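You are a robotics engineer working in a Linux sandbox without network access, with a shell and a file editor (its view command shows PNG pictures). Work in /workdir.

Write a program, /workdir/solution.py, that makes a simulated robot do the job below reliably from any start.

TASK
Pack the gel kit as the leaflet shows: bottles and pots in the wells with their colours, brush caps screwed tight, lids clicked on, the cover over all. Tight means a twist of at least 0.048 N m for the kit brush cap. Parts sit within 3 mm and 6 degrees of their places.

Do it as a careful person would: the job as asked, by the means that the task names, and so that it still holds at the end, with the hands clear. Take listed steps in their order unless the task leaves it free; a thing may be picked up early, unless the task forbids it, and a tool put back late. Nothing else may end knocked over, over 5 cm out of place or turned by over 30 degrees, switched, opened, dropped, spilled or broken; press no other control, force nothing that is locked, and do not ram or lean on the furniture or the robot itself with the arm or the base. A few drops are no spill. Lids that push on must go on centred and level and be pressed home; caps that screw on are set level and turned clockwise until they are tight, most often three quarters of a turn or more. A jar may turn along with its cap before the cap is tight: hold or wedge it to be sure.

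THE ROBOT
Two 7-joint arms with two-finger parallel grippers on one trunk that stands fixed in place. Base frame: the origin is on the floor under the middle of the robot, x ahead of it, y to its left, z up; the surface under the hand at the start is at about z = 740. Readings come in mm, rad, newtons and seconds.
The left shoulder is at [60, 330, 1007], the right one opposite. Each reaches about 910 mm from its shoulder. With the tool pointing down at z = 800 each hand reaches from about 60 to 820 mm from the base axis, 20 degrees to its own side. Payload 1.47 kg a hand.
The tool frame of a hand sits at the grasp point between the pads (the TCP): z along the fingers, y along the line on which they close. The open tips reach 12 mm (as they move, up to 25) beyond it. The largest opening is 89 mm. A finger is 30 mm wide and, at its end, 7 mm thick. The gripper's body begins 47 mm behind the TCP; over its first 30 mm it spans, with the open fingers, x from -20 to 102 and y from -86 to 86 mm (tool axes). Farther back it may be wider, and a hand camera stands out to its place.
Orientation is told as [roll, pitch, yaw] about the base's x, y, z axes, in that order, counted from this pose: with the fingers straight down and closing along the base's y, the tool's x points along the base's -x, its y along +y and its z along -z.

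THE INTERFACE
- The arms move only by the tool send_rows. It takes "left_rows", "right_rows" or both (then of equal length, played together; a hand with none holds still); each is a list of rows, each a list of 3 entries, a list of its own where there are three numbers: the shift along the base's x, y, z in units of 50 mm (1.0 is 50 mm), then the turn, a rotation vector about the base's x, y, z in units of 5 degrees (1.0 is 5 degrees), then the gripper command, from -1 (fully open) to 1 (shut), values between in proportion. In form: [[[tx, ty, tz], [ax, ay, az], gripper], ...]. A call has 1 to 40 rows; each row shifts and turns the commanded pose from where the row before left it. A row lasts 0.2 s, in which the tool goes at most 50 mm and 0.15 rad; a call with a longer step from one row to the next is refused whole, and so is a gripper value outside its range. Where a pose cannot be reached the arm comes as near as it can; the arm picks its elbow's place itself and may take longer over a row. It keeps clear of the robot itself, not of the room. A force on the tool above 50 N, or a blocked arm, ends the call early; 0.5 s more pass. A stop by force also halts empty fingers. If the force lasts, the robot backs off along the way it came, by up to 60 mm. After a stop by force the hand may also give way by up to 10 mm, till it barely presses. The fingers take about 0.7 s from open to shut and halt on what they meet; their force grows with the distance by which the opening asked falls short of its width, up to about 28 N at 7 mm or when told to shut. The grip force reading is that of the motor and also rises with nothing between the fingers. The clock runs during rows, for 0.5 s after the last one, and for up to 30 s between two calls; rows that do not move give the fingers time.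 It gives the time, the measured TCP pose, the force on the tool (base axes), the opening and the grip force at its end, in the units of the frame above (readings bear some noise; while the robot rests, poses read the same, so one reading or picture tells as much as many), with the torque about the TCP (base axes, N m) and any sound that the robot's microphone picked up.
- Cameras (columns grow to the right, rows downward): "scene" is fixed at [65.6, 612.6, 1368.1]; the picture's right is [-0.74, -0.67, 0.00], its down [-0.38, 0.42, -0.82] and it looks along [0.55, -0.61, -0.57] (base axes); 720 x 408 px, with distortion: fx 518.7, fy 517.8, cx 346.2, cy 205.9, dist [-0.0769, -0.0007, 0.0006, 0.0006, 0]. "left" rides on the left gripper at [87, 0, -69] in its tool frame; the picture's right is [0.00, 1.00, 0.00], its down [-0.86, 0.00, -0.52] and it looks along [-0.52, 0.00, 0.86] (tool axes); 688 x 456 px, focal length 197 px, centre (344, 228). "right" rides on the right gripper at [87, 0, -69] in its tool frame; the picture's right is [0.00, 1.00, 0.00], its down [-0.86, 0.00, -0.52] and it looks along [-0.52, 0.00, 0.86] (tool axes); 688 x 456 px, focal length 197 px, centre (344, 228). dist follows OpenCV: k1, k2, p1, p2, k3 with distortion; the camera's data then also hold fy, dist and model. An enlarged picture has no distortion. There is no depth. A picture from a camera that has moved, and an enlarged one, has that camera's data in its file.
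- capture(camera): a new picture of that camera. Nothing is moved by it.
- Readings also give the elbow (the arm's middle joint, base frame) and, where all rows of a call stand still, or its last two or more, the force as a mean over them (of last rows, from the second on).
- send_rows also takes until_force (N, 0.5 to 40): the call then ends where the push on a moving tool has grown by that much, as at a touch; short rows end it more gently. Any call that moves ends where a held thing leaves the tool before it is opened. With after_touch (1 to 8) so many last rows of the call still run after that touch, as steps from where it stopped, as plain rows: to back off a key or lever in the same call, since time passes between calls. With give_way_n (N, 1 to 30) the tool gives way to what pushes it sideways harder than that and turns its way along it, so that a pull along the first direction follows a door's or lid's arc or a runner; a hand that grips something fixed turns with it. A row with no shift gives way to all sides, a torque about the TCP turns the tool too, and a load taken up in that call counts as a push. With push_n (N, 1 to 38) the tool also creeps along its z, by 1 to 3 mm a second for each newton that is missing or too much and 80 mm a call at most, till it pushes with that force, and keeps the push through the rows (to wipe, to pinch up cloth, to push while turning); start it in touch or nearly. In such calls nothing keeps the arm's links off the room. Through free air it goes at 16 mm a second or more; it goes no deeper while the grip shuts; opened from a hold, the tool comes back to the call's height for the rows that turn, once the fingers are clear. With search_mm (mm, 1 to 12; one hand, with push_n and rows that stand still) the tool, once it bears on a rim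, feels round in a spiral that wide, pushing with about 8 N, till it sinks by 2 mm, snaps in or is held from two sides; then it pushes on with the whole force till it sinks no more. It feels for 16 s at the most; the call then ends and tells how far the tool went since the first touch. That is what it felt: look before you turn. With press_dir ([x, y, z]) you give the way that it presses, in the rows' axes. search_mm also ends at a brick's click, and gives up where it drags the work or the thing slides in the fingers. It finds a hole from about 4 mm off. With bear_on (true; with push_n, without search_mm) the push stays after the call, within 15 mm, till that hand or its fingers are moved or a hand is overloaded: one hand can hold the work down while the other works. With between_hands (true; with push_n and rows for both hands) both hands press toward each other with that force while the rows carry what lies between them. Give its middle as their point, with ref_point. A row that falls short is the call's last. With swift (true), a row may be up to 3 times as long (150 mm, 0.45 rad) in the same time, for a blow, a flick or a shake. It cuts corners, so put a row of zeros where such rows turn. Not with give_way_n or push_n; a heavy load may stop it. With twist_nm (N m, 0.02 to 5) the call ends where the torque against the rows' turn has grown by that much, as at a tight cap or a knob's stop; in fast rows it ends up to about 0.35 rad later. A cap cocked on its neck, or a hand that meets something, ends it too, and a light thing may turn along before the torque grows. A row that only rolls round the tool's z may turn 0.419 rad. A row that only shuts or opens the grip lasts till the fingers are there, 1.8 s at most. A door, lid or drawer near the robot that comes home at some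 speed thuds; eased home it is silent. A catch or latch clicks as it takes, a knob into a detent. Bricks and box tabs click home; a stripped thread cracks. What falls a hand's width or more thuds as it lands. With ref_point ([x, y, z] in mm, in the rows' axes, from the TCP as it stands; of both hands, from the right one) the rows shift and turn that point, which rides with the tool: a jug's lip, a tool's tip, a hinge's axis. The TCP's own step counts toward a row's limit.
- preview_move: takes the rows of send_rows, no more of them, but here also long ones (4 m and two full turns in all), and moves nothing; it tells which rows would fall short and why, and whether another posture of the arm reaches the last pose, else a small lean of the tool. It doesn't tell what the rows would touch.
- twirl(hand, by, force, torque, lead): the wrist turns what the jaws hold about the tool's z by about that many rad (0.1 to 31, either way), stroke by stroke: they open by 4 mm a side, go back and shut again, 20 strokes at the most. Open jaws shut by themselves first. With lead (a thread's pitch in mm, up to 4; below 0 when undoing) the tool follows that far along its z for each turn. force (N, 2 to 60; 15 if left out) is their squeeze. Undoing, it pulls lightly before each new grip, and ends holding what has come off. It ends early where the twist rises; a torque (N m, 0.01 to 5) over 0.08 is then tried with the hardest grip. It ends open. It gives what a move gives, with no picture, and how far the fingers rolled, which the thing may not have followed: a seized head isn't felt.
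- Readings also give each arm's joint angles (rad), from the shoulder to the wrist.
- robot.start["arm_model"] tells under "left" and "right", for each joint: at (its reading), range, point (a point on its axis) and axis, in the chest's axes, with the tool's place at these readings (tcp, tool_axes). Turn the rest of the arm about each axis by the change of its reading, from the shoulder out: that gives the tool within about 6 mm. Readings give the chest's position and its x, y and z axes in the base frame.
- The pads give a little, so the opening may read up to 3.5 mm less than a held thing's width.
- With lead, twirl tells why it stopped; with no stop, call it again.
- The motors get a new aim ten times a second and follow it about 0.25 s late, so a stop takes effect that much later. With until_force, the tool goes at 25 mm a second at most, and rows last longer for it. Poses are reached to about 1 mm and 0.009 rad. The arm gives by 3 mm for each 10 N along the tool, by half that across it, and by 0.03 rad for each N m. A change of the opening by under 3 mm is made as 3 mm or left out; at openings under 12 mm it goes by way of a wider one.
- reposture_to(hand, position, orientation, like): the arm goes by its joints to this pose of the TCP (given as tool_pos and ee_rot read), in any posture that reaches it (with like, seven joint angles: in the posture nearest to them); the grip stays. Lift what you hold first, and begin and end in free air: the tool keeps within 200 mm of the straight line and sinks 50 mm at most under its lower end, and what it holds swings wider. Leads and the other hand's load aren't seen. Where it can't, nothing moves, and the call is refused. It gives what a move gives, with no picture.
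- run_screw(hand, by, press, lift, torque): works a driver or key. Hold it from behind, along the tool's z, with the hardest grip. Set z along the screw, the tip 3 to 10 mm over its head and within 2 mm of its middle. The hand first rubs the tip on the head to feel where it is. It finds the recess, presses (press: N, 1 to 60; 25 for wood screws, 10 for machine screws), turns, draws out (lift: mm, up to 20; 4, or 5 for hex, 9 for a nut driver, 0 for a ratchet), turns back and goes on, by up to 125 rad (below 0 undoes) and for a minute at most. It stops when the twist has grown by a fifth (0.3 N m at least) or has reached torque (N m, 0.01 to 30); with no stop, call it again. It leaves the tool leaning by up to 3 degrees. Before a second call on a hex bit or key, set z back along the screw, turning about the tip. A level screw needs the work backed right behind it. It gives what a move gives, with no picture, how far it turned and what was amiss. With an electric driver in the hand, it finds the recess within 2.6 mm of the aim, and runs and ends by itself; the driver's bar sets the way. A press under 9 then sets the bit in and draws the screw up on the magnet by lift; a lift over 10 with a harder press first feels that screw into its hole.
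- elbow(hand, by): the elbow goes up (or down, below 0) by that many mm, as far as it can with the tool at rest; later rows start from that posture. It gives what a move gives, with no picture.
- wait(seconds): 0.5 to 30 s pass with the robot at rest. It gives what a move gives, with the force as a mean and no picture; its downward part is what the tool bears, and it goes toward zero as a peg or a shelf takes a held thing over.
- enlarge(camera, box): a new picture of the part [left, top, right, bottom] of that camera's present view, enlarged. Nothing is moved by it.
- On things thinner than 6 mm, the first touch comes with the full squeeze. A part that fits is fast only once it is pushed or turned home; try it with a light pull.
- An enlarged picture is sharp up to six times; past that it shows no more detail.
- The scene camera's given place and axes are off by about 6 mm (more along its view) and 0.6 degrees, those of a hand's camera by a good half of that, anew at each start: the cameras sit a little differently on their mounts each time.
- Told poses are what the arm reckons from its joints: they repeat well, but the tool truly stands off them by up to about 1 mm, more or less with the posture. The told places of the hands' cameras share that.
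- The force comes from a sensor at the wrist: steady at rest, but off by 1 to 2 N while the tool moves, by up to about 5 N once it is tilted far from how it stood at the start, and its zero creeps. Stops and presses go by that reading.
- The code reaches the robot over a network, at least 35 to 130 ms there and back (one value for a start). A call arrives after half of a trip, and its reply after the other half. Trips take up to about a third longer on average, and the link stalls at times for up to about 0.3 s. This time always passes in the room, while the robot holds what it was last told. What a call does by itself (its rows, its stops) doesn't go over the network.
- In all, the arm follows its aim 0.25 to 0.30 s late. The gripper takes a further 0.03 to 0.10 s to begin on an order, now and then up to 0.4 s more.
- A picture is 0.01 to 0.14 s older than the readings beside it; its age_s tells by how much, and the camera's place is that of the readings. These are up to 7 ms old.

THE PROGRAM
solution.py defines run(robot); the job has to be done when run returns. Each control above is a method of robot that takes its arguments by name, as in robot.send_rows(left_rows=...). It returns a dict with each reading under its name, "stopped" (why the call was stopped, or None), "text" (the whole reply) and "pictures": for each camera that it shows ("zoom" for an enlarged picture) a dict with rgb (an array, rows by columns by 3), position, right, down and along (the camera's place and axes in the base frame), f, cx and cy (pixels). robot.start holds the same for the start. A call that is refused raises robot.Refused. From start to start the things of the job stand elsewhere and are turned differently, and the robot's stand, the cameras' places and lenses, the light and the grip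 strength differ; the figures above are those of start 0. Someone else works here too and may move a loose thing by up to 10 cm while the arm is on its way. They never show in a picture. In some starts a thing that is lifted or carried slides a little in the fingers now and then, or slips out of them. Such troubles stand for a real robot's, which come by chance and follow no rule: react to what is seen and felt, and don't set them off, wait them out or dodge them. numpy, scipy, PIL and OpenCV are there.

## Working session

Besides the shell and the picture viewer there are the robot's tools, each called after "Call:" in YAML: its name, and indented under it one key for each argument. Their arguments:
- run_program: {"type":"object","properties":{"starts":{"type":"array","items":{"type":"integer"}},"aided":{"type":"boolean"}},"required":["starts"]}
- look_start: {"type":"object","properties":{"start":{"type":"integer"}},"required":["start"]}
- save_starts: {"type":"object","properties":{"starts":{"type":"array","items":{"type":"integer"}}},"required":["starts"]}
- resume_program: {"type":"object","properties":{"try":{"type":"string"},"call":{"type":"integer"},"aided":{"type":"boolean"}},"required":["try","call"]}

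Start 0 reads:
clock: 0.0
left_tool_pos: [454.7, 86.2, 1042.9]
left_ee_rot: [0.0, 0.0, 0.0]
left_force: [0.0, 0.0, 0.0]
left_torque: [0.0, 0.0, 0.0]
left_finger_gap: 88.7
left_grip_force: 0.1
left_joint angles: [0.492, -0.052, 0.059, 1.883, 0.003, 1.312, -2.592]
left_elbow: [90.9, 310.0, 1302.1]
right_tool_pos: [490.5, -339.0, 1033.6]
right_ee_rot: [0.0, 0.0, 0.0]
right_force: [0.0, 0.0, 0.0]
right_torque: [0.0, 0.0, 0.0]
right_finger_gap: 88.7
right_grip_force: 0.1
right_joint angles: [-1.354, -0.461, 1.115, 2.005, 0.421, 1.368, 2.768]
right_elbow: [83.1, -213.0, 1280.1]
chest position: [0.1, -0.1, 1007.0]
chest axes: [[1.0, 0.0, 0.0], [0.0, 1.0, 0.0], [0.0, 0.0, 1.0]]
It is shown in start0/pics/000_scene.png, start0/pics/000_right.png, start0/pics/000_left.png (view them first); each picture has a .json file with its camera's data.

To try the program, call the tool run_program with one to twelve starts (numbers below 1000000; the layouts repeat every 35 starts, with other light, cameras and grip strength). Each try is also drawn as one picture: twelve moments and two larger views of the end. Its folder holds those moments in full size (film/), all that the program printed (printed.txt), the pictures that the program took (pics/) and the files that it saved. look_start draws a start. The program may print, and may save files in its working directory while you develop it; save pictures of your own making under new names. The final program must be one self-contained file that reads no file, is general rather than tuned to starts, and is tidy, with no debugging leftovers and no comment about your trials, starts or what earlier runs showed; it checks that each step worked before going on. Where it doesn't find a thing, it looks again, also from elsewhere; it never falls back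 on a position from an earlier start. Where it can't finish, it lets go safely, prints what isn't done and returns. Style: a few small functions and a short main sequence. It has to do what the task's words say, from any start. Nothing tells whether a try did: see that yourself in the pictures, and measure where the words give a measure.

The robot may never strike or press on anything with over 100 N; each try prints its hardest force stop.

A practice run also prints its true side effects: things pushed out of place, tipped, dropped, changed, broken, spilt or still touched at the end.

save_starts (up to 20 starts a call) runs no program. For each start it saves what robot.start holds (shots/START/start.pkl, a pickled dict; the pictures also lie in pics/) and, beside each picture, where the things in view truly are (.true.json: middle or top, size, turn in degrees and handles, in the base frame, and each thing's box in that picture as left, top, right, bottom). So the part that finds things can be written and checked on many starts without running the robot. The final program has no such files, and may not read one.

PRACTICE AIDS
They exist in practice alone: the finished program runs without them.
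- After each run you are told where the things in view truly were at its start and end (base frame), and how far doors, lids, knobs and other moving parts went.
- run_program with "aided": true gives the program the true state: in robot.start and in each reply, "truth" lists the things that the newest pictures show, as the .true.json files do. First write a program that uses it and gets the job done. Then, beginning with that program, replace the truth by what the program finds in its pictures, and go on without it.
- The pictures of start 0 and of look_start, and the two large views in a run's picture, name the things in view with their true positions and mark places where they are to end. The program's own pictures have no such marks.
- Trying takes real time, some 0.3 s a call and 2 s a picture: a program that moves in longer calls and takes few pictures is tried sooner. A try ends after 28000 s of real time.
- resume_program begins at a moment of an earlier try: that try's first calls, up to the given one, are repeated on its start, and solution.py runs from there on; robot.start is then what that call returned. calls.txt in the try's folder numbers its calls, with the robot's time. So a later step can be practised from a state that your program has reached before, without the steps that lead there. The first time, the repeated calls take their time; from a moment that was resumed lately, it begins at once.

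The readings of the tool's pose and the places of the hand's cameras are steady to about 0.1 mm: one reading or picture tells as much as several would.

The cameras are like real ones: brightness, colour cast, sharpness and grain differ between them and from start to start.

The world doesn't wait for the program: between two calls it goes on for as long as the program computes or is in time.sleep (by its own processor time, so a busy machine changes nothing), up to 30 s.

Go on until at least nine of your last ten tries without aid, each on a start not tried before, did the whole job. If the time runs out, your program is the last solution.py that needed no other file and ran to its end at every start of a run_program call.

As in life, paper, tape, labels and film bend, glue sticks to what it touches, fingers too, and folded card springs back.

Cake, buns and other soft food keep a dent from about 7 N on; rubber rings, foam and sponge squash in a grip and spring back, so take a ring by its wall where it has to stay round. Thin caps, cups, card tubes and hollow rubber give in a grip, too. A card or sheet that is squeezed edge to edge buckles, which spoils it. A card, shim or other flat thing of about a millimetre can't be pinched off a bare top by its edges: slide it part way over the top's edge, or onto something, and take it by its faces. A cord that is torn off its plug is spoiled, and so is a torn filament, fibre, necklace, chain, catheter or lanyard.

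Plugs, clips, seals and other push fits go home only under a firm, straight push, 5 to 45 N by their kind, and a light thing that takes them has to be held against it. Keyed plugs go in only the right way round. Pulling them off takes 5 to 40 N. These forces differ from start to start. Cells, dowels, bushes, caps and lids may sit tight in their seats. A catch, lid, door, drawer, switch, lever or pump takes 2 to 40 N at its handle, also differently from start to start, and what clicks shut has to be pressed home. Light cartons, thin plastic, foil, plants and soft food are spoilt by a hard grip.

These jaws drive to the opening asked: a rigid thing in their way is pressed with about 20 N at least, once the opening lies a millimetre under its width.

```bash
cd /workdir; ls -laR . | head -50; cat start0/pics/*.json; nproc; free -g; python -V; pip list 2>/dev/null
```

```text
.:
total 16
drwxr-xr-x  4 agent agent 4096 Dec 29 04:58 .
drwxr-xr-x 22 root  root  4096 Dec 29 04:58 ..
drwxr-xr-x  2 agent agent 4096 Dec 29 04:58 pics
drwxr-xr-x  3 agent agent 4096 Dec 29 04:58 start0

./pics:
total 8
drwxr-xr-x 2 agent agent 4096 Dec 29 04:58 .
drwxr-xr-x 4 agent agent 4096 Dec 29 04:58 ..

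./start0:
total 12
drwxr-xr-x 3 agent agent 4096 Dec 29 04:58 .
drwxr-xr-x 4 agent agent 4096 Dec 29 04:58 ..
drwxr-xr-x 2 agent agent 4096 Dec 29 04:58 pics

./start0/pics:
total 1324
drwxr-xr-x 2 agent agent   4096 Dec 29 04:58 .
drwxr-xr-x 3 agent agent   4096 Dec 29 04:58 ..
-rw-r--r-- 1 agent agent    193 Jan  1  1970 000_left.json
-rw-r--r-- 1 agent agent 480300 Jan  1  1970 000_left.png
-rw-r--r-- 1 agent agent    196 Jan  1  1970 000_right.json
-rw-r--r-- 1 agent agent 384193 Jan  1  1970 000_right.png
-rw-r--r-- 1 agent agent    274 Jan  1  1970 000_scene.json
-rw-r--r-- 1 agent agent 464615 Jan  1  1970 000_scene.png
{"position": [368.3, 85.6, 1112.9], "right": [0.0008, 1.0, 0.0002], "down": [0.8563, -0.0009, 0.5165], "along": [0.5165, -0.0002, -0.8563], "f": 197.4, "cx": 344.0, "cy": 228.0, "age_s": 0.026}{"position": [404.1, -338.0, 1103.7], "right": [0.0013, 1.0, -0.0002], "down": [0.8562, -0.0009, 0.5167], "along": [0.5167, -0.0008, -0.8562], "f": 197.4, "cx": 344.0, "cy": 228.0, "age_s": 0.023}{"position": [65.6, 612.6, 1368.1], "right": [-0.7438, -0.6684, 0.0], "down": [-0.3806, 0.4236, -0.822], "along": [0.5494, -0.6114, -0.5695], "f": 518.7, "cx": 346.2, "cy": 205.9, "fy": 517.8, "dist": [-0.0769, -0.0007, 0.0006, 0.0006, 0], "model": "radial", "age_s": 0.026}2
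               total        used        free      shared  buff/cache   available
Mem:               3           0           3           0           0           3
Swap:              0           0           0
Python 3.13.15
```

View /workdir/start0/pics/000_scene.png

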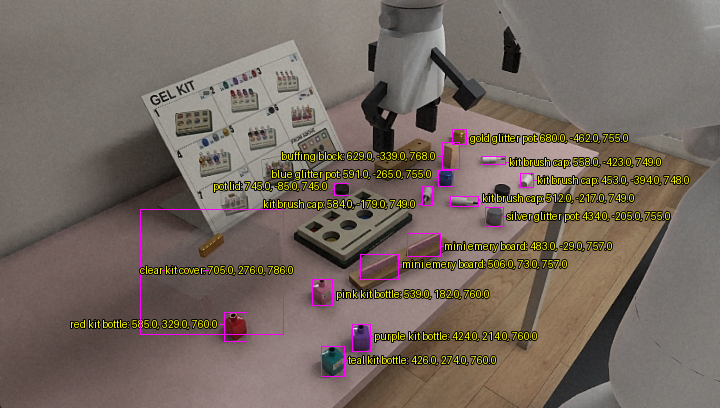

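View /workdir/start0/pics/000_right.png

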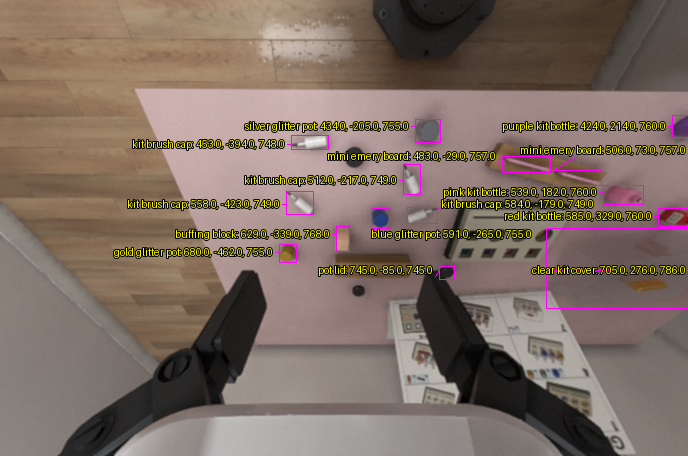

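View /workdir/start0/pics/000_left.png

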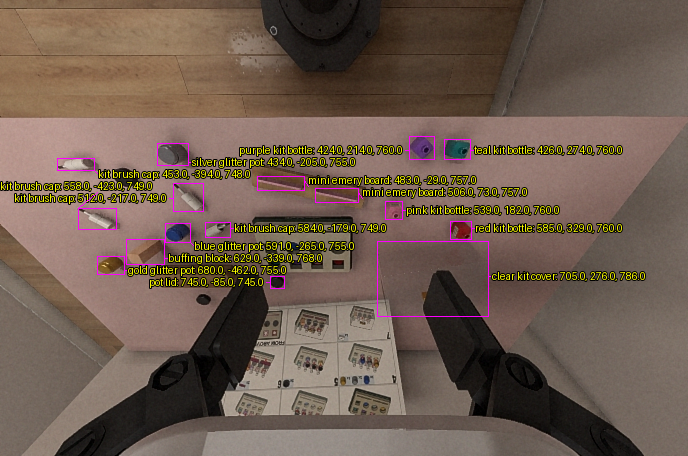

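Call:
save_starts:
  starts: [0,1,2,3,4,5,6,7,8,9,10,11,12,13,14,15,16,17,18,19]

```text
shots/0: start.pkl, pics/000_scene.true.json, pics/000_right.true.json, pics/000_left.true.json
shots/1: start.pkl, pics/000_scene.true.json, pics/000_right.true.json, pics/000_left.true.json
shots/2: start.pkl, pics/000_scene.true.json, pics/000_right.true.json, pics/000_left.true.json
shots/3: start.pkl, pics/000_scene.true.json, pics/000_right.true.json, pics/000_left.true.json
shots/4: start.pkl, pics/000_scene.true.json, pics/000_right.true.json, pics/000_left.true.json
shots/5: start.pkl, pics/000_scene.true.json, pics/000_right.true.json, pics/000_left.true.json
shots/6: start.pkl, pics/000_scene.true.json, pics/000_right.true.json, pics/000_left.true.json
shots/7: start.pkl, pics/000_scene.true.json, pics/000_right.true.json, pics/000_left.true.json
shots/8: start.pkl, pics/000_scene.true.json, pics/000_right.true.json, pics/000_left.true.json
shots/9: start.pkl, pics/000_scene.true.json, pics/000_right.true.json, pics/000_left.true.json
shots/10: start.pkl, pics/000_scene.true.json, pics/000_right.true.json, pics/000_left.true.json
shots/11: start.pkl, pics/000_scene.true.json, pics/000_right.true.json, pics/000_left.true.json
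shots/12: start.pkl, pics/000_scene.true.json, pics/000_right.true.json, pics/000_left.true.json
shots/13: start.pkl, pics/000_scene.true.json, pics/000_right.true.json, pics/000_left.true.json
shots/14: start.pkl, pics/000_scene.true.json, pics/000_right.true.json, pics/000_left.true.json
shots/15: start.pkl, pics/000_scene.true.json, pics/000_right.true.json, pics/000_left.true.json
shots/16: start.pkl, pics/000_scene.true.json, pics/000_right.true.json, pics/000_left.true.json
shots/17: start.pkl, pics/000_scene.true.json, pics/000_right.true.json, pics/000_left.true.json
shots/18: start.pkl, pics/000_scene.true.json, pics/000_right.true.json, pics/000_left.true.json
shots/19: start.pkl, pics/000_scene.true.json, pics/000_right.true.json, pics/000_left.true.json
```

```bash
cd /workdir; ls -R shots | head -30; cat shots/0/pics/*.true.json; python -c "
import numpy, scipy, cv2, PIL; print(numpy.__version__, scipy.__version__, cv2.__version__, PIL.__version__)"
```

```text
shots:
0
1
10
11
12
13
14
15
16
17
18
19
2
3
4
5
6
7
8
9

shots/0:
pics
start.pkl

shots/0/pics:
000_left.json
000_left.png
000_left.true.json
{"time_s": 0.0, "things": [{"name": "red kit bottle", "centre": [585.0, 329.0, 760.0], "size": [26.0, 26.0, 40.0], "yaw": 0.0, "tilt": 0, "foot_top_z": [740.0, 780.0], "box": [450, 221, 471, 239]}, {"name": "pink kit bottle", "centre": [539.0, 182.0, 760.0], "size": [26.0, 26.0, 40.0], "yaw": -94.0, "tilt": 0, "foot_top_z": [740.0, 780.0], "box": [385, 201, 402, 219]}, {"name": "purple kit bottle", "centre": [424.0, 214.0, 760.0], "size": [26.0, 26.0, 40.0], "yaw": 140.0, "tilt": 0, "foot_top_z": [740.0, 780.0], "box": [409, 136, 434, 159]}, {"name": "teal kit bottle", "centre": [426.0, 274.0, 760.0], "size": [26.0, 26.0, 40.0], "yaw": -95.0, "tilt": 0, "foot_top_z":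 [740.0, 780.0], "box": [444, 139, 470, 159]}, {"name": "gold glitter pot", "centre": [680.0, -462.0, 755.0], "size": [32.0, 32.0, 30.0], "yaw": -138.0, "tilt": 0, "foot_top_z": [740.0, 770.0], "box": [97, 256, 124, 274]}, {"name": "silver glitter pot", "centre": [434.0, -205.0, 755.0], "size": [32.0, 32.0, 30.0], "yaw": 15.0, "tilt": 0, "foot_top_z": [740.0, 770.0], "box": [157, 143, 188, 165]}, {"name": "blue glitter pot", "centre": [591.0, -265.0, 755.0], "size": [32.0, 32.0, 30.0], "yaw": -81.0, "tilt": 0, "foot_top_z": [740.0, 770.0], "box": [165, 223, 190, 242]}, {"name": "buffing block", "centre": [629.0, -339.0, 768.0], "size": [24.0, 24.0, 55.0], "yaw": 86.0, "tilt": 0, "foot_top_z": [740.0, 795.0], "box": [126, 239, 164, 264]}, {"name": "mini emery board", "centre": [506.0, 73.0, 757.0], "size": [80.0, 4.0, 26.0], "yaw": -103.0, "tilt": 0, "foot_top_z": [744.0, 770.0], "box": [315, 188, 358, 202]}, {"name": "mini emery board", "centre": [483.0, -29.0, 757.0], "size": [80.0, 4.0, 26.0], "yaw": -103.0, "tilt": 0, "foot_top_z": [744.0, 770.0], "box": [257, 176, 304, 190]}, {"name": "clear kit cover", "centre": [705.0, 276.0, 786.0], "size": [204.0, 134.0, 92.0], "yaw": 101.0, "tilt": 0, "foot_top_z": [740.0, 832.0], "box": [377, 241, 488, 316]}, {"name": "kit brush cap", "centre": [453.0, -394.0, 748.0], "size": [18.0, 18.0, 59.0], "yaw": -172.0, "tilt": 90, "foot_top_z": [737.0, 760.0], "box": [57, 158, 94, 170]}, {"name": "kit brush cap", "centre": [512.0, -217.0, 749.0], "size": [18.0, 18.0, 59.0], "yaw": 120.0, "tilt": 90, "foot_top_z": [736.0, 761.0], "box": [173, 183, 203, 211]}, {"name": "kit brush cap", "centre": [558.0, -423.0, 749.0], "size": [18.0, 18.0, 59.0], "yaw": -44.0, "tilt": 90, "foot_top_z": [737.0, 760.0], "box": [78, 208, 116, 229]}, {"name":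 "kit brush cap", "centre": [584.0, -179.0, 749.0], "size": [18.0, 18.0, 59.0], "yaw": -155.0, "tilt": 90, "foot_top_z": [737.0, 760.0], "box": [205, 222, 230, 237]}, {"name": "pot lid", "centre": [745.0, -85.0, 745.0], "size": [35.0, 35.0, 11.0], "yaw": 34.0, "tilt": 0, "foot_top_z": [740.0, 751.0], "box": [270, 276, 284, 288]}]}{"time_s": 0.0, "things": [{"name": "red kit bottle", "centre": [585.0, 329.0, 760.0], "size": [26.0, 26.0, 40.0], "yaw": 0.0, "tilt": 0, "foot_top_z": [740.0, 780.0], "box": [658, 208, 688, 226]}, {"name": "pink kit bottle", "centre": [539.0, 182.0, 760.0], "size": [26.0, 26.0, 40.0], "yaw": -94.0, "tilt": 0, "foot_top_z": [740.0, 780.0], "box": [603, 185, 643, 204]}, {"name": "purple kit bottle", "centre": [424.0, 214.0, 760.0], "size": [26.0, 26.0, 40.0], "yaw": 140.0, "tilt": 0, "foot_top_z": [740.0, 780.0], "box": [672, 115, 688, 137]}, {"name": "teal kit bottle", "centre": [426.0, 274.0, 760.0], "size": [26.0, 26.0, 40.0], "yaw": -95.0, "tilt": 0, "foot_top_z": [740.0, 780.0]}, {"name": "gold glitter pot", "centre": [680.0, -462.0, 755.0], "size": [32.0, 32.0, 30.0], "yaw": -138.0, "tilt": 0, "foot_top_z": [740.0, 770.0], "box": [279, 244, 296, 262]}, {"name": "silver glitter pot", "centre": [434.0, -205.0, 755.0], "size": [32.0, 32.0, 30.0], "yaw": 15.0, "tilt": 0, "foot_top_z": [740.0, 770.0], "box": [415, 119, 440, 142]}, {"name": "blue glitter pot", "centre": [591.0, -265.0, 755.0], "size": [32.0, 32.0, 30.0], "yaw": -81.0, "tilt": 0, "foot_top_z": [740.0, 770.0], "box": [371, 208, 389, 228]}, {"name": "buffing block", "centre": [629.0, -339.0, 768.0], "size": [24.0, 24.0, 55.0], "yaw": 86.0, "tilt": 0, "foot_top_z": [740.0, 795.0], "box": [336, 226, 349, 251]}, {"name": "mini emery board", "centre": [506.0, 73.0, 757.0], "size": [80.0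, 4.0, 26.0], "yaw": -103.0, "tilt": 0, "foot_top_z": [744.0, 770.0], "box": [553, 170, 601, 185]}, {"name": "mini emery board", "centre": [483.0, -29.0, 757.0], "size": [80.0, 4.0, 26.0], "yaw": -103.0, "tilt": 0, "foot_top_z": [744.0, 770.0], "box": [502, 156, 550, 172]}, {"name": "clear kit cover", "centre": [705.0, 276.0, 786.0], "size": [204.0, 134.0, 92.0], "yaw": 101.0, "tilt": 0, "foot_top_z": [740.0, 832.0], "box": [546, 228, 688, 308]}, {"name": "kit brush cap", "centre": [453.0, -394.0, 748.0], "size": [18.0, 18.0, 59.0], "yaw": -172.0, "tilt": 90, "foot_top_z": [737.0, 760.0], "box": [291, 135, 328, 149]}, {"name": "kit brush cap", "centre": [512.0, -217.0, 749.0], "size": [18.0, 18.0, 59.0], "yaw": 120.0, "tilt": 90, "foot_top_z": [736.0, 761.0], "box": [403, 164, 420, 194]}, {"name": "kit brush cap", "centre": [558.0, -423.0, 749.0], "size": [18.0, 18.0, 59.0], "yaw": -44.0, "tilt": 90, "foot_top_z": [737.0, 760.0], "box": [286, 191, 313, 214]}, {"name": "kit brush cap", "centre": [584.0, -179.0, 749.0], "size": [18.0, 18.0, 59.0], "yaw": -155.0, "tilt": 90, "foot_top_z": [737.0, 760.0], "box": [407, 207, 437, 223]}, {"name": "pot lid", "centre": [745.0, -85.0, 745.0], "size": [35.0, 35.0, 11.0], "yaw": 34.0, "tilt": 0, "foot_top_z": [740.0, 751.0], "box": [439, 266, 454, 279]}]}{"time_s": 0.0, "things": [{"name": "red kit bottle", "centre": [585.0, 329.0, 760.0], "size": [26.0, 26.0, 40.0], "yaw": 0.0, "tilt": 0, "foot_top_z": [740.0, 780.0], "box": [224, 312, 247, 341]}, {"name": "pink kit bottle", "centre": [539.0, 182.0, 760.0], "size": [26.0, 26.0, 40.0], "yaw": -94.0, "tilt": 0, "foot_top_z": [740.0, 780.0], "box": [312, 279, 332, 305]}, {"name": "purple kit bottle", "centre": [424.0, 214.0, 760.0], "size": [26.0, 26.0, 40.0], "yaw": 140.0, "tilt": 0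, "foot_top_z": [740.0, 780.0], "box": [352, 324, 370, 351]}, {"name": "teal kit bottle", "centre": [426.0, 274.0, 760.0], "size": [26.0, 26.0, 40.0], "yaw": -95.0, "tilt": 0, "foot_top_z": [740.0, 780.0], "box": [321, 346, 344, 376]}, {"name": "gold glitter pot", "centre": [680.0, -462.0, 755.0], "size": [32.0, 32.0, 30.0], "yaw": -138.0, "tilt": 0, "foot_top_z": [740.0, 770.0], "box": [452, 129, 466, 144]}, {"name": "silver glitter pot", "centre": [434.0, -205.0, 755.0], "size": [32.0, 32.0, 30.0], "yaw": 15.0, "tilt": 0, "foot_top_z": [740.0, 770.0], "box": [485, 207, 503, 226]}, {"name": "blue glitter pot", "centre": [591.0, -265.0, 755.0], "size": [32.0, 32.0, 30.0], "yaw": -81.0, "tilt": 0, "foot_top_z": [740.0, 770.0], "box": [438, 170, 453, 186]}, {"name": "buffing block", "centre": [629.0, -339.0, 768.0], "size": [24.0, 24.0, 55.0], "yaw": 86.0, "tilt": 0, "foot_top_z": [740.0, 795.0], "box": [442, 142, 459, 169]}, {"name": "mini emery board", "centre": [506.0, 73.0, 757.0], "size": [80.0, 4.0, 26.0], "yaw": -103.0, "tilt": 0, "foot_top_z": [744.0, 770.0], "box": [360, 254, 398, 279]}, {"name": "mini emery board", "centre": [483.0, -29.0, 757.0], "size": [80.0, 4.0, 26.0], "yaw": -103.0, "tilt": 0, "foot_top_z": [744.0, 770.0], "box": [407, 233, 440, 256]}, {"name": "clear kit cover", "centre": [705.0, 276.0, 786.0], "size": [204.0, 134.0, 92.0], "yaw": 101.0, "tilt": 0, "foot_top_z": [740.0, 832.0], "box": [140, 209, 283, 334]}, {"name": "kit brush cap", "centre": [453.0, -394.0, 748.0], "size": [18.0, 18.0, 59.0], "yaw": -172.0, "tilt": 90, "foot_top_z": [737.0, 760.0], "box": [520, 173, 533, 187]}, {"name": "kit brush cap", "centre": [512.0, -217.0, 749.0], "size": [18.0, 18.0, 59.0], "yaw": 120.0, "tilt": 90, "foot_top_z": [736.0, 761.0], "box": [450, 196, 478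, 206]}, {"name": "kit brush cap", "centre": [558.0, -423.0, 749.0], "size": [18.0, 18.0, 59.0], "yaw": -44.0, "tilt": 90, "foot_top_z": [737.0, 760.0], "box": [481, 156, 505, 164]}, {"name": "kit brush cap", "centre": [584.0, -179.0, 749.0], "size": [18.0, 18.0, 59.0], "yaw": -155.0, "tilt": 90, "foot_top_z": [737.0, 760.0], "box": [422, 186, 432, 205]}, {"name": "pot lid", "centre": [745.0, -85.0, 745.0], "size": [35.0, 35.0, 11.0], "yaw": 34.0, "tilt": 0, "foot_top_z": [740.0, 751.0], "box": [334, 183, 349, 195]}]}2.3.5 1.16.1 4.12.0 12.3.0
```

Call:
save_starts:
  starts: [20,21,22,23,24,25,26,27,28,29,30,31,32,33,34]

```text
shots/20: start.pkl, pics/000_scene.true.json, pics/000_right.true.json, pics/000_left.true.json
shots/21: start.pkl, pics/000_scene.true.json, pics/000_right.true.json, pics/000_left.true.json
shots/22: start.pkl, pics/000_scene.true.json, pics/000_right.true.json, pics/000_left.true.json
shots/23: start.pkl, pics/000_scene.true.json, pics/000_right.true.json, pics/000_left.true.json
shots/24: start.pkl, pics/000_scene.true.json, pics/000_right.true.json, pics/000_left.true.json
shots/25: start.pkl, pics/000_scene.true.json, pics/000_right.true.json, pics/000_left.true.json
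shots/26: start.pkl, pics/000_scene.true.json, pics/000_right.true.json, pics/000_left.true.json
shots/27: start.pkl, pics/000_scene.true.json, pics/000_right.true.json, pics/000_left.true.json
shots/28: start.pkl, pics/000_scene.true.json, pics/000_right.true.json, pics/000_left.true.json
shots/29: start.pkl, pics/000_scene.true.json, pics/000_right.true.json, pics/000_left.true.json
shots/30: start.pkl, pics/000_scene.true.json, pics/000_right.true.json, pics/000_left.true.json
shots/31: start.pkl, pics/000_scene.true.json, pics/000_right.true.json, pics/000_left.true.json
shots/32: start.pkl, pics/000_scene.true.json, pics/000_right.true.json, pics/000_left.true.json
shots/33: start.pkl, pics/000_scene.true.json, pics/000_right.true.json, pics/000_left.true.json
shots/34: start.pkl, pics/000_scene.true.json, pics/000_right.true.json, pics/000_left.true.json
```

```bash
cd /workdir; python -c "
import pickle
d=pickle.load(open('shots/0/start.pkl','rb'))
for k,v in d.items():
    if k=='pictures':
        for kk,vv in v.items(): print(kk,{a:(b if a!='rgb' else b.shape) for a,b in vv.items()})
    else: print(k,':',v)
"
mkdir -p tmp; python -c "
import cv2, numpy as np
for g in range(2):
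    ims=[cv2.imread(f'/workdir/shots/{i}/pics/000_scene.png') for i in range(g*6,g*6+6)]
    print([i.shape for i in ims])
    cv2.imwrite(f'/workdir/tmp/m{g}.png',np.vstack([np.hstack(ims[i:i+2]) for i in (0,2,4)]))
"
```

```text
stopped : None
text : clock: 0.0
left_tool_pos: [454.7, 86.2, 1042.9]
left_ee_rot: [0.0, 0.0, 0.0]
left_force: [0.0, 0.0, 0.0]
left_torque: [0.0, 0.0, 0.0]
left_finger_gap: 88.7
left_grip_force: 0.1
left_joint angles: [0.492, -0.052, 0.059, 1.883, 0.003, 1.312, -2.592]
left_elbow: [90.9, 310.0, 1302.1]
right_tool_pos: [490.5, -339.0, 1033.6]
right_ee_rot: [0.0, 0.0, 0.0]
right_force: [0.0, 0.0, 0.0]
right_torque: [0.0, 0.0, 0.0]
right_finger_gap: 88.7
right_grip_force: 0.1
right_joint angles: [-1.354, -0.461, 1.115, 2.005, 0.421, 1.368, 2.768]
right_elbow: [83.1, -213.0, 1280.1]
chest position: [0.1, -0.1, 1007.0]
chest axes: [[1.0, 0.0, 0.0], [0.0, 1.0, 0.0], [0.0, 0.0, 1.0]]
clock : 0.0
left_tool_pos : [454.7, 86.2, 1042.9]
left_ee_rot : [0.0, 0.0, 0.0]
left_force : [0.0, 0.0, 0.0]
left_torque : [0.0, 0.0, 0.0]
left_finger_gap : 88.7
left_grip_force : 0.1
left_joint angles : [0.492, -0.052, 0.059, 1.883, 0.003, 1.312, -2.592]
left_elbow : [90.9, 310.0, 1302.1]
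right_tool_pos : [490.5, -339.0, 1033.6]
right_ee_rot : [0.0, 0.0, 0.0]
right_force : [0.0, 0.0, 0.0]
right_torque : [0.0, 0.0, 0.0]
right_finger_gap : 88.7
right_grip_force : 0.1
right_joint angles : [-1.354, -0.461, 1.115, 2.005, 0.421, 1.368, 2.768]
right_elbow : [83.1, -213.0, 1280.1]
chest position : [0.1, -0.1, 1007.0]
chest axes : [[1.0, 0.0, 0.0], [0.0, 1.0, 0.0], [0.0, 0.0, 1.0]]
scene {'position': array([  65.6,  612.6, 1368.1]), 'right': array([-0.7438, -0.6684,  0.    ]), 'down': array([-0.3806,  0.4236, -0.822 ]), 'along': array([ 0.5494, -0.6114, -0.5695]), 'f': 518.7, 'cx': 346.2, 'cy': 205.9, 'fy': 517.8, 'dist': array([-0.0769, -0.0007,  0.0006,  0.0006,  0.    ]), 'model': 'radial', 'age_s': 0.026, 'rgb': (408, 720, 3)}
right {'position': array([ 404.1, -338. , 1103.7]), 'right': array([ 1.3e-03,  1.0e+00, -2.0e-04]), 'down': array([ 0.8562, -0.0009,  0.5167]), 'along': array([ 5.167e-01, -8.000e-04, -8.562e-01]), 'f': 197.4, 'cx': 344.0, 'cy': 228.0, 'age_s': 0.023, 'rgb': (456, 688, 3)}
left {'position': array([ 368.3,   85.6, 1112.9]), 'right': array([8.e-04, 1.e+00, 2.e-04]), 'down': array([ 0.8563, -0.0009,  0.5165]), 'along': array([ 5.165e-01, -2.000e-04, -8.563e-01]), 'f': 197.4, 'cx': 344.0, 'cy': 228.0, 'age_s': 0.026, 'rgb': (456, 688, 3)}
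arm_model : {'left': {'at': [0.49288, -0.05288, 0.05882, 1.88251, 0.00332, 1.31196, -2.59094], 'range': [[-3.05433, 3.05433], [-2.02458, 2.05949], [-3.05433, 3.05433], [-0.05236, 3.15905], [-3.05433, 3.05433], [-1.65806, 3.10669], [-3.05433, 3.05433]], 'point': [[60.0, 330.0, 0.0], [60.0, 330.0, 0.0], [46.3, 337.3, 292.6], [91.0, 309.9, 295.4], [389.9, 126.0, 282.6], [389.9, 126.0, 282.6], [454.6, 86.2, 185.6]], 'axis': [[0.0, 0.0, -1.0], [0.4731, 0.881, 0.0], [0.0466, -0.025, -0.9986], [0.524, 0.8517, 0.0031], [-0.8237, 0.5059, 0.256], [0.5233, 0.8522, -0.0002], [0.0001, 0.0001, 1.0]], 'slides': [False, False, False, False, False, False, False], 'tcp': [454.6, 86.2, 35.8], 'tool_axes': [[-1.0, 0.0001, 0.0001], [0.0001, 1.0, -0.0001], [-0.0001, -0.0001, -1.0]]}, 'right': {'at': [-1.35525, -0.46094, 1.11544, 2.00591, 0.41975, 1.36904, 2.76792], 'range': [[-3.05433, 3.05433], [-2.02458, 2.05949], [-3.05433, 3.05433], [-0.05236, 3.15905], [-3.05433, 3.05433], [-1.65806, 3.10669], [-3.05433, 3.05433]], 'point': [[60.0, -330.0, 0.0], [60.0, -330.0, 0.0], [32.1, -202.7, 262.4], [82.6, -212.8, 272.7], [419.7, -311.2, 273.5], [419.7, -311.2, 273.5], [490.5, -339.0, 176.5]], 'axis': [[0.0, 0.0, 1.0], [0.9769, 0.2139, 0.0], [-0.0951, 0.4344, 0.8957], [0.2576, 0.8798, -0.3994], [0.912, -0.3579, -0.2002], [0.3653, 0.9309, -0.0001], [0.0001, -0.0002, -1.0]], 'slides': [False, False, False, False, False, False, False], 'tcp': [490.5, -339.0, 26.7], 'tool_axes': [[-1.0, 0.0003, -0.0001], [0.0003, 1.0, -0.0002], [0.0001, -0.0002, -1.0]]}}
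[(408, 720, 3), (408, 720, 3), (408, 720, 3), (408, 720, 3), (408, 720, 3), (408, 720, 3)]
[(408, 720, 3), (408, 720, 3), (408, 720, 3), (408, 720, 3), (408, 720, 3), (408, 720, 3)]
```

View /workdir/tmp/m0.png

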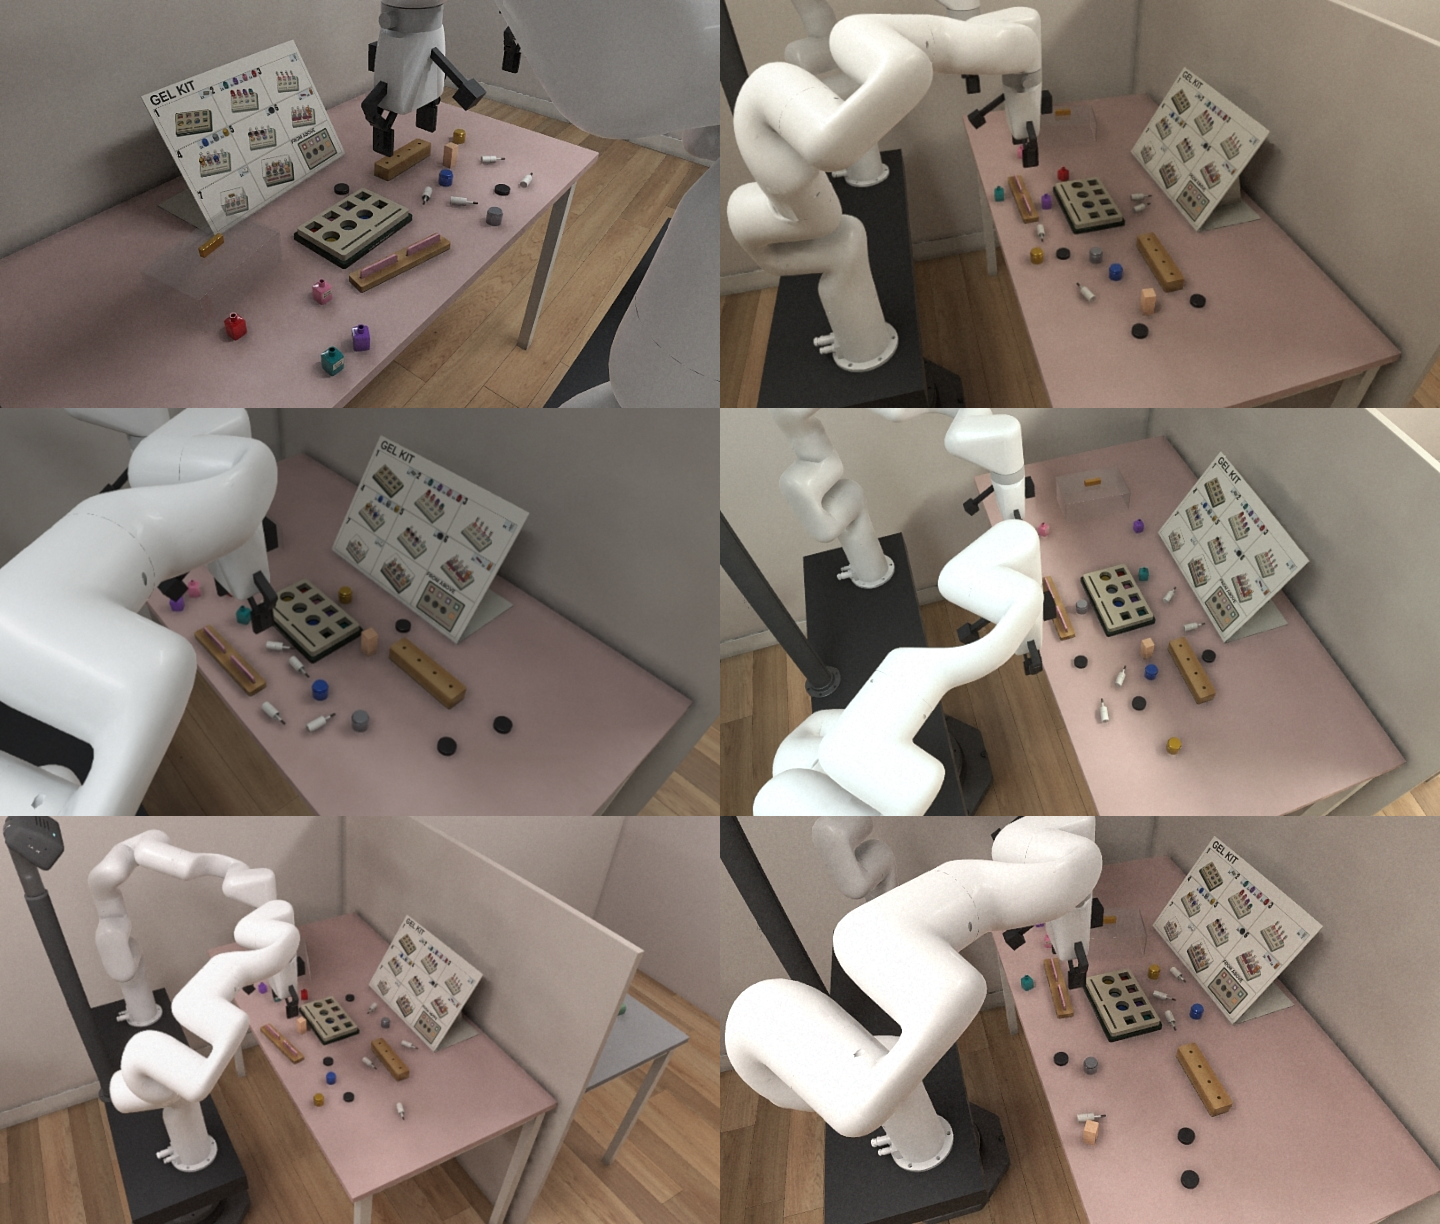

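```bash
cd /workdir; cat > solution.py <<'EOF'
import numpy as np
from PIL import Image
def run(robot):
    print(robot.start.get('truth'))
    for i,b in enumerate([[140,35,370,240],[140,80,260,160],[210,35,330,115],[160,130,280,210],[240,100,360,180],[190,165,310,245],[285,180,425,280],[370,120,540,230],[180,220,380,390]]):
        r=robot.enlarge(camera='scene',box=b)
        print(r['text'], {k:{a:(b if a!='rgb' else b.shape) for a,b in v.items()} for k,v in r['pictures'].items()})
    r=robot.send_rows(left_rows=[[[0,0,0],[0,0,0],-1]])
    print(r['text'], r.keys(), r['pictures'].keys())
    r=robot.preview_move(left_rows=[[[1,0,0],[0,0,0],-1]])
    print(r)
    print([a for a in dir(robot) if not a.startswith('_')])
EOF
```

```text
(no output)
```

Call:
run_program:
  starts: [0]
  aided: true

```text
start 0: the program ran to its end; ended at 2 s after 11 calls; force stops 0; side effects: none; picture: runs/003_start0/film.png
truly, at the start (base frame, mm): red kit bottle middle [585.0, 329.0, 760.0], turned 0.0 degrees; pink kit bottle middle [539.0, 182.0, 760.0], turned -94.0 degrees; purple kit bottle middle [424.0, 214.0, 760.0], turned 140.0 degrees; teal kit bottle middle [426.0, 274.0, 760.0], turned -95.0 degrees; gold glitter pot middle [680.0, -462.0, 755.0], turned -138.0 degrees; silver glitter pot middle [434.0, -205.0, 755.0], turned 15.0 degrees; blue glitter pot middle [591.0, -265.0, 755.0], turned -81.0 degrees; buffing block middle [629.0, -339.0, 768.0], turned 86.0 degrees; mini emery board middle [506.0, 73.0, 757.0], turned -103.0 degrees; mini emery board middle [483.0, -29.0, 757.0], turned -103.0 degrees; clear kit cover middle [705.0, 276.0, 786.0], turned 101.0 degrees; kit brush cap middle [453.0, -394.0, 748.0], turned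 -172.0 degrees; kit brush cap middle [512.0, -217.0, 749.0], turned 120.0 degrees; kit brush cap middle [558.0, -423.0, 749.0], turned -44.0 degrees; kit brush cap middle [584.0, -179.0, 749.0], turned -155.0 degrees; pot lid middle [745.0, -85.0, 745.0], turned 34.0 degrees
truly, at the end (base frame, mm): red kit bottle middle [585.0, 329.0, 760.0], turned 0.0 degrees; pink kit bottle middle [539.0, 182.0, 760.0], turned -94.0 degrees; purple kit bottle middle [424.0, 214.0, 760.0], turned 140.0 degrees; teal kit bottle middle [426.0, 274.0, 760.0], turned -95.0 degrees; gold glitter pot middle [680.0, -462.0, 755.0], turned -138.0 degrees; silver glitter pot middle [434.0, -205.0, 755.0], turned 15.0 degrees; blue glitter pot middle [591.0, -265.0, 755.0], turned -81.0 degrees; buffing block middle [629.0, -339.0, 768.0], turned 86.0 degrees; mini emery board middle [506.0, 73.0, 757.0], turned -103.0 degrees; mini emery board middle [483.0, -29.0, 757.0], turned -103.0 degrees; clear kit cover middle [705.0, 276.0, 786.0], turned 101.0 degrees; kit brush cap middle [453.0, -394.0, 748.0], turned -172.0 degrees; kit brush cap middle [512.0, -217.0, 749.0], turned 120.0 degrees; kit brush cap middle [558.0, -423.0, 749.0], turned -44.0 degrees; kit brush cap middle [584.0, -179.0, 749.0], turned -155.0 degrees; pot lid middle [745.0, -85.0, 745.0], turned 34.0 degrees
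 'chest axes', 'truth', 'pictures']) dict_keys([])
{'stopped': None, 'text': 'every row is in reach', 'every row is in reach': '', 'truth': [{'name': 'red kit bottle', 'centre': [585.0, 329.0, 760.0], 'size': [26.0, 26.0, 40.0], 'yaw': 0.0, 'tilt': 0, 'foot_top_z': [740.0, 780.0]}, {'name': 'pink kit bottle', 'centre': [539.0, 182.0, 760.0], 'size': [26.0, 26.0, 40.0], 'yaw': -94.0, 'tilt': 0, 'foot_top_z': [740.0, 780.0]}, {'name': 'purple kit bottle', 'centre': [424.0, 214.0, 760.0], 'size': [26.0, 26.0, 40.0], 'yaw': 140.0, 'tilt': 0, 'foot_top_z': [740.0, 780.0]}, {'name': 'teal kit bottle', 'centre': [426.0, 274.0, 760.0], 'size': [26.0, 26.0, 40.0], 'yaw': -95.0, 'tilt': 0, 'foot_top_z': [740.0, 780.0]}, {'name': 'gold glitter pot', 'centre': [680.0, -462.0, 755.0], 'size': [32.0, 32.0, 30.0], 'yaw': -138.0, 'tilt': 0, 'foot_top_z': [740.0, 770.0]}, {'name': 'silver glitter pot', 'centre': [434.0, -205.0, 755.0], 'size': [32.0, 32.0, 30.0], 'yaw': 15.0, 'tilt': 0, 'foot_top_z': [740.0, 770.0]}, {'name': 'blue glitter pot', 'centre': [591.0, -265.0, 755.0], 'size': [32.0, 32.0, 30.0], 'yaw': -81.0, 'tilt': 0, 'foot_top_z': [740.0, 770.0]}, {'name': 'buffing block', 'centre': [629.0, -339.0, 768.0], 'size': [24.0, 24.0, 55.0], 'yaw': 86.0, 'tilt': 0, 'foot_top_z': [740.0, 795.0]}, {'name': 'mini emery board', 'centre': [506.0, 73.0, 757.0], 'size': [80.0, 4.0, 26.0], 'yaw': -103.0, 'tilt': 0, 'foot_top_z': [744.0, 770.0]}, {'name': 'mini emery board', 'centre': [483.0, -29.0, 757.0], 'size': [80.0, 4.0, 26.0], 'yaw': -103.0, 'tilt': 0, 'foot_top_z': [744.0, 770.0]}, {'name': 'clear kit cover', 'centre': [705.0, 276.0, 786.0], 'size': [204.0, 134.0, 92.0], 'yaw': 101.0, 'tilt': 0, 'foot_top_z': [740.0, 832.0]}, {'name': 'kit brush cap', 'centre': [453.0, -394.0, 748.0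], 'size': [18.0, 18.0, 59.0], 'yaw': -172.0, 'tilt': 90, 'foot_top_z': [737.0, 760.0]}, {'name': 'kit brush cap', 'centre': [512.0, -217.0, 749.0], 'size': [18.0, 18.0, 59.0], 'yaw': 120.0, 'tilt': 90, 'foot_top_z': [736.0, 761.0]}, {'name': 'kit brush cap', 'centre': [558.0, -423.0, 749.0], 'size': [18.0, 18.0, 59.0], 'yaw': -44.0, 'tilt': 90, 'foot_top_z': [737.0, 760.0]}, {'name': 'kit brush cap', 'centre': [584.0, -179.0, 749.0], 'size': [18.0, 18.0, 59.0], 'yaw': -155.0, 'tilt': 90, 'foot_top_z': [737.0, 760.0]}, {'name': 'pot lid', 'centre': [745.0, -85.0, 745.0], 'size': [35.0, 35.0, 11.0], 'yaw': 34.0, 'tilt': 0, 'foot_top_z': [740.0, 751.0]}], 'pictures': {}}
['Refused', 'start']
```

```bash
cd /workdir; ls -R runs | head -80; cut -c1-700 runs/003_start0/printed.txt | head -80; cat runs/003_start0/calls.txt
```

```text
runs:
003_start0

runs/003_start0:
calls.txt
film
film.png
pics
printed.txt
solution.py

runs/003_start0/film:
00_0s.png
01_0s.png
02_0s.png
03_0s.png
04_0s.png
05_0s.png
06_2s.png
07_2s.png
08_2s.png
09_2s.png
10_2s.png
11_2s.png

runs/003_start0/pics:
000_left.json
000_left.png
000_right.json
000_right.png
000_scene.json
000_scene.png
001_zoom.json
001_zoom.png
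002_zoom.json
002_zoom.png
003_zoom.json
003_zoom.png
004_zoom.json
004_zoom.png
005_zoom.json
005_zoom.png
006_zoom.json
006_zoom.png
007_zoom.json
007_zoom.png
008_zoom.json
008_zoom.png
009_zoom.json
009_zoom.png
[{'name': 'red kit bottle', 'centre': [585.0, 329.0, 760.0], 'size': [26.0, 26.0, 40.0], 'yaw': 0.0, 'tilt': 0, 'foot_top_z': [740.0, 780.0]}, {'name': 'pink kit bottle', 'centre': [539.0, 182.0, 760.0], 'size': [26.0, 26.0, 40.0], 'yaw': -94.0, 'tilt': 0, 'foot_top_z': [740.0, 780.0]}, {'name': 'purple kit bottle', 'centre': [424.0, 214.0, 760.0], 'size': [26.0, 26.0, 40.0], 'yaw': 140.0, 'tilt': 0, 'foot_top_z': [740.0, 780.0]}, {'name': 'teal kit bottle', 'centre': [426.0, 274.0, 760.0], 'size': [26.0, 26.0, 40.0], 'yaw': -95.0, 'tilt': 0, 'foot_top_z': [740.0, 780.0]}, {'name': 'gold glitter pot', 'centre': [680.0, -462.0, 755.0], 'size': [32.0, 32.0, 30.0], 'yaw': -138.0, 'tilt': 0, 'fo
1.96 times; it has an f, cx and cy of its own {'zoom': {'position': array([  65.6,  612.6, 1368.1]), 'right': array([-0.7438, -0.6684,  0.    ]), 'down': array([-0.3806,  0.4236, -0.822 ]), 'along': array([ 0.5494, -0.6114, -0.5695]), 'f': 1017.3, 'cx': 543.3, 'cy': 343.5, 'age_s': 0.026, 'rgb': (411, 720, 3)}}
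4.99 times; it has an f, cx and cy of its own {'zoom': {'position': array([  65.6,  612.6, 1368.1]), 'right': array([-0.7438, -0.6684,  0.    ]), 'down': array([-0.3806,  0.4236, -0.822 ]), 'along': array([ 0.5494, -0.6114, -0.5695]), 'f': 2590.0, 'cx': 1100.2, 'cy': 641.7, 'age_s': 0.023, 'rgb': (411, 720, 3)}}
4.98 times; it has an f, cx and cy of its own {'zoom': {'position': array([  65.6,  612.6, 1368.1]), 'right': array([-0.7438, -0.6684,  0.    ]), 'down': array([-0.3806,  0.4236, -0.822 ]), 'along': array([ 0.5494, -0.6114, -0.5695]), 'f': 2584.4, 'cx': 745.0, 'cy': 866.2, 'age_s': 0.044, 'rgb': (411, 720, 3)}}
5.07 times; it has an f, cx and cy of its own {'zoom': {'position': array([  65.6,  612.6, 1368.1]), 'right': array([-0.7438, -0.6684,  0.    ]), 'down': array([-0.3806,  0.4236, -0.822 ]), 'along': array([ 0.5494, -0.6114, -0.5695]), 'f': 2629.7, 'cx': 1006.1, 'cy': 390.6, 'age_s': 0.031, 'rgb': (411, 720, 3)}}
5.09 times; it has an f, cx and cy of its own {'zoom': {'position': array([  65.6,  612.6, 1368.1]), 'right': array([-0.7438, -0.6684,  0.    ]), 'down': array([-0.3806,  0.4236, -0.822 ]), 'along': array([ 0.5494, -0.6114, -0.5695]), 'f': 2638.4, 'cx': 596.6, 'cy': 543.4, 'age_s': 0.028, 'rgb': (411, 720, 3)}}
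5.09 times; it has an f, cx and cy of its own {'zoom': {'position': array([  65.6,  612.6, 1368.1]), 'right': array([-0.7438, -0.6684,  0.    ]), 'down': array([-0.3806,  0.4236, -0.822 ]), 'along': array([ 0.5494, -0.6114, -0.5695]), 'f': 2641.3, 'cx': 853.1, 'cy': 210.4, 'age_s': 0.039, 'rgb': (411, 720, 3)}}
4.10 times; it has an f, cx and cy of its own {'zoom': {'position': array([  65.6,  612.6, 1368.1]), 'right': array([-0.7438, -0.6684,  0.    ]), 'down': array([-0.3806,  0.4236, -0.822 ]), 'along': array([ 0.5494, -0.6114, -0.5695]), 'f': 2126.6, 'cx': 323.7, 'cy': 106.3, 'age_s': 0.026, 'rgb': (411, 720, 3)}}
3.69 times; it has an f, cx and cy of its own {'zoom': {'position': array([  65.6,  612.6, 1368.1]), 'right': array([-0.7438, -0.6684,  0.    ]), 'down': array([-0.3806,  0.4236, -0.822 ]), 'along': array([ 0.5494, -0.6114, -0.5695]), 'f': 1913.1, 'cx': -46.0, 'cy': 321.5, 'age_s': 0.036, 'rgb': (411, 720, 3)}}
2.37 times; it has an f, cx and cy of its own {'zoom': {'position': array([  65.6,  612.6, 1368.1]), 'right': array([-0.7438, -0.6684,  0.    ]), 'down': array([-0.3806,  0.4236, -0.822 ]), 'along': array([ 0.5494, -0.6114, -0.5695]), 'f': 1229.3, 'cx': 520.2, 'cy': -33.6, 'age_s': 0.033, 'rgb': (411, 720, 3)}}
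clock: 1.9
left_tool_pos: [454.7, 86.2, 1042.9]
left_ee_rot: [0.0, 0.0, 0.0]
left_force: [0.0, -0.1, 0.0]
left_mean force: [-0.01, -0.02, 0.0]
left_torque: [0.01, 0.01, 0.0]
left_finger_gap: 88.7
left_grip_force: 0.1
left_joint angles: [0.492, -0.052, 0.059, 1.883, 0.003, 1.312, -2.592]
left_elbow: [90.9, 310.0, 1302.1]
right_tool_pos: [490.5, -339.0, 1033.6]
right_ee_rot: [0.0, 0.0, 0.0]
right_force: [0.2, 0.0, 0.0]
right_mean force: [-0.01, -0.02, -0.04]
right_torque: [0.0, 0.03, 0.0]
right_finger_gap: 88.7
right_grip_force: 0.0
right_joint angles: [-1.356, -0.461, 1.115, 2.005, 0.421, 1.368, 2.768]
right_elbow: [83.1, -213.0, 1280.1]
left joints allow a turn about the tool's z of: [0.349, -5.585]
chest position: [0.1, -0.1, 1007.0]
chest axes: [[1.0, 0.0, 0.0], [0.0, 1.0, 0.0], [0.0, 0.0, 1.0]] dict_keys(['stopped', 'text', 'clock', 'left_tool_pos', 'left_ee_rot', 'left_force', 'left_mean force', 'left_torque', 'left_finger_gap', 'left_grip_force', 'left_joint angles', 'left_elbow', 'right_tool_pos', 'right_ee_rot', 'right_force', 'right_mean force', 'right_torque', 'right_finger_gap', 'right_grip_force', 'right_joint angles', 'right_elbow', "left joints allow a turn about the tool's z of", 'chest position', 'chest axes', 'truth', 'pictures']) dict_keys([])
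{'stopped': None, 'text': 'every row is in reach', 'every row is in reach': '', 'truth': [{'name': 'red kit bottle', 'centre': [585.0, 329.0, 760.0], 'size': [26.0, 26.0, 40.0], 'yaw': 0.0, 'tilt': 0, 'foot_top_z': [740.0, 780.0]}, {'name': 'pink kit bottle', 'centre': [539.0, 182.0, 760.0], 'size': [26.0, 26.0, 40.0], 'yaw': -94.0, 'tilt': 0, 'foot_top_z': [740.0, 780.0]}, {'name': 'purple kit bottle', 'centre': [424.0, 214.0, 760.0], 'size': [26.0, 26.0, 40.0], 'yaw': 140.0, 'tilt': 0, 'foot_top_z': [740.0, 780.0]}, {'name': 'teal kit bottle', 'centre': [426.0, 274.0, 760.0], 'size': [26.0, 26.0, 40.0], 'yaw': -95.0, 'tilt': 0, 'foot_top_z': [740.0, 780.0]}, {'name': 'gold glitter pot', 'c
['Refused', 'start']
1 0.1 s enlarge
2 0.2 s enlarge
3 0.3 s enlarge
4 0.5 s enlarge
5 0.6 s enlarge
6 0.7 s enlarge
7 0.8 s enlarge
8 0.9 s enlarge
9 1.1 s enlarge
10 1.9 s send_rows
11 2.1 s preview_move
```

View /workdir/runs/003_start0/pics/001_zoom.png

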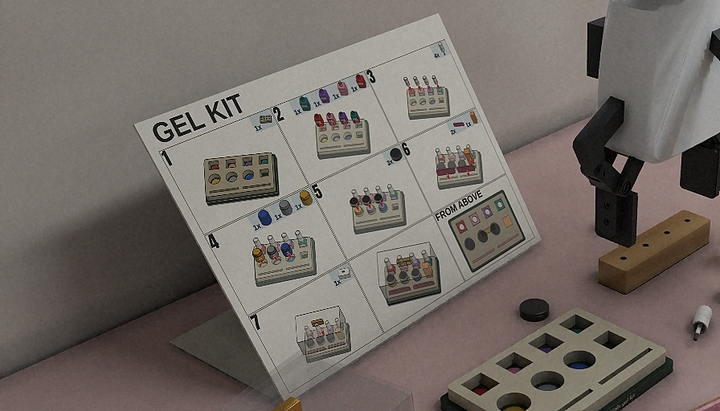

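```bash
cd /workdir; python -c "
import cv2, numpy as np
ims=[cv2.imread(f'runs/003_start0/pics/00{i}_zoom.png') for i in range(2,10)]
cv2.imwrite('tmp/a.png',np.vstack([np.hstack(ims[i:i+2]) for i in (0,2,4,6)]))
"
```

```text
(no output)
```

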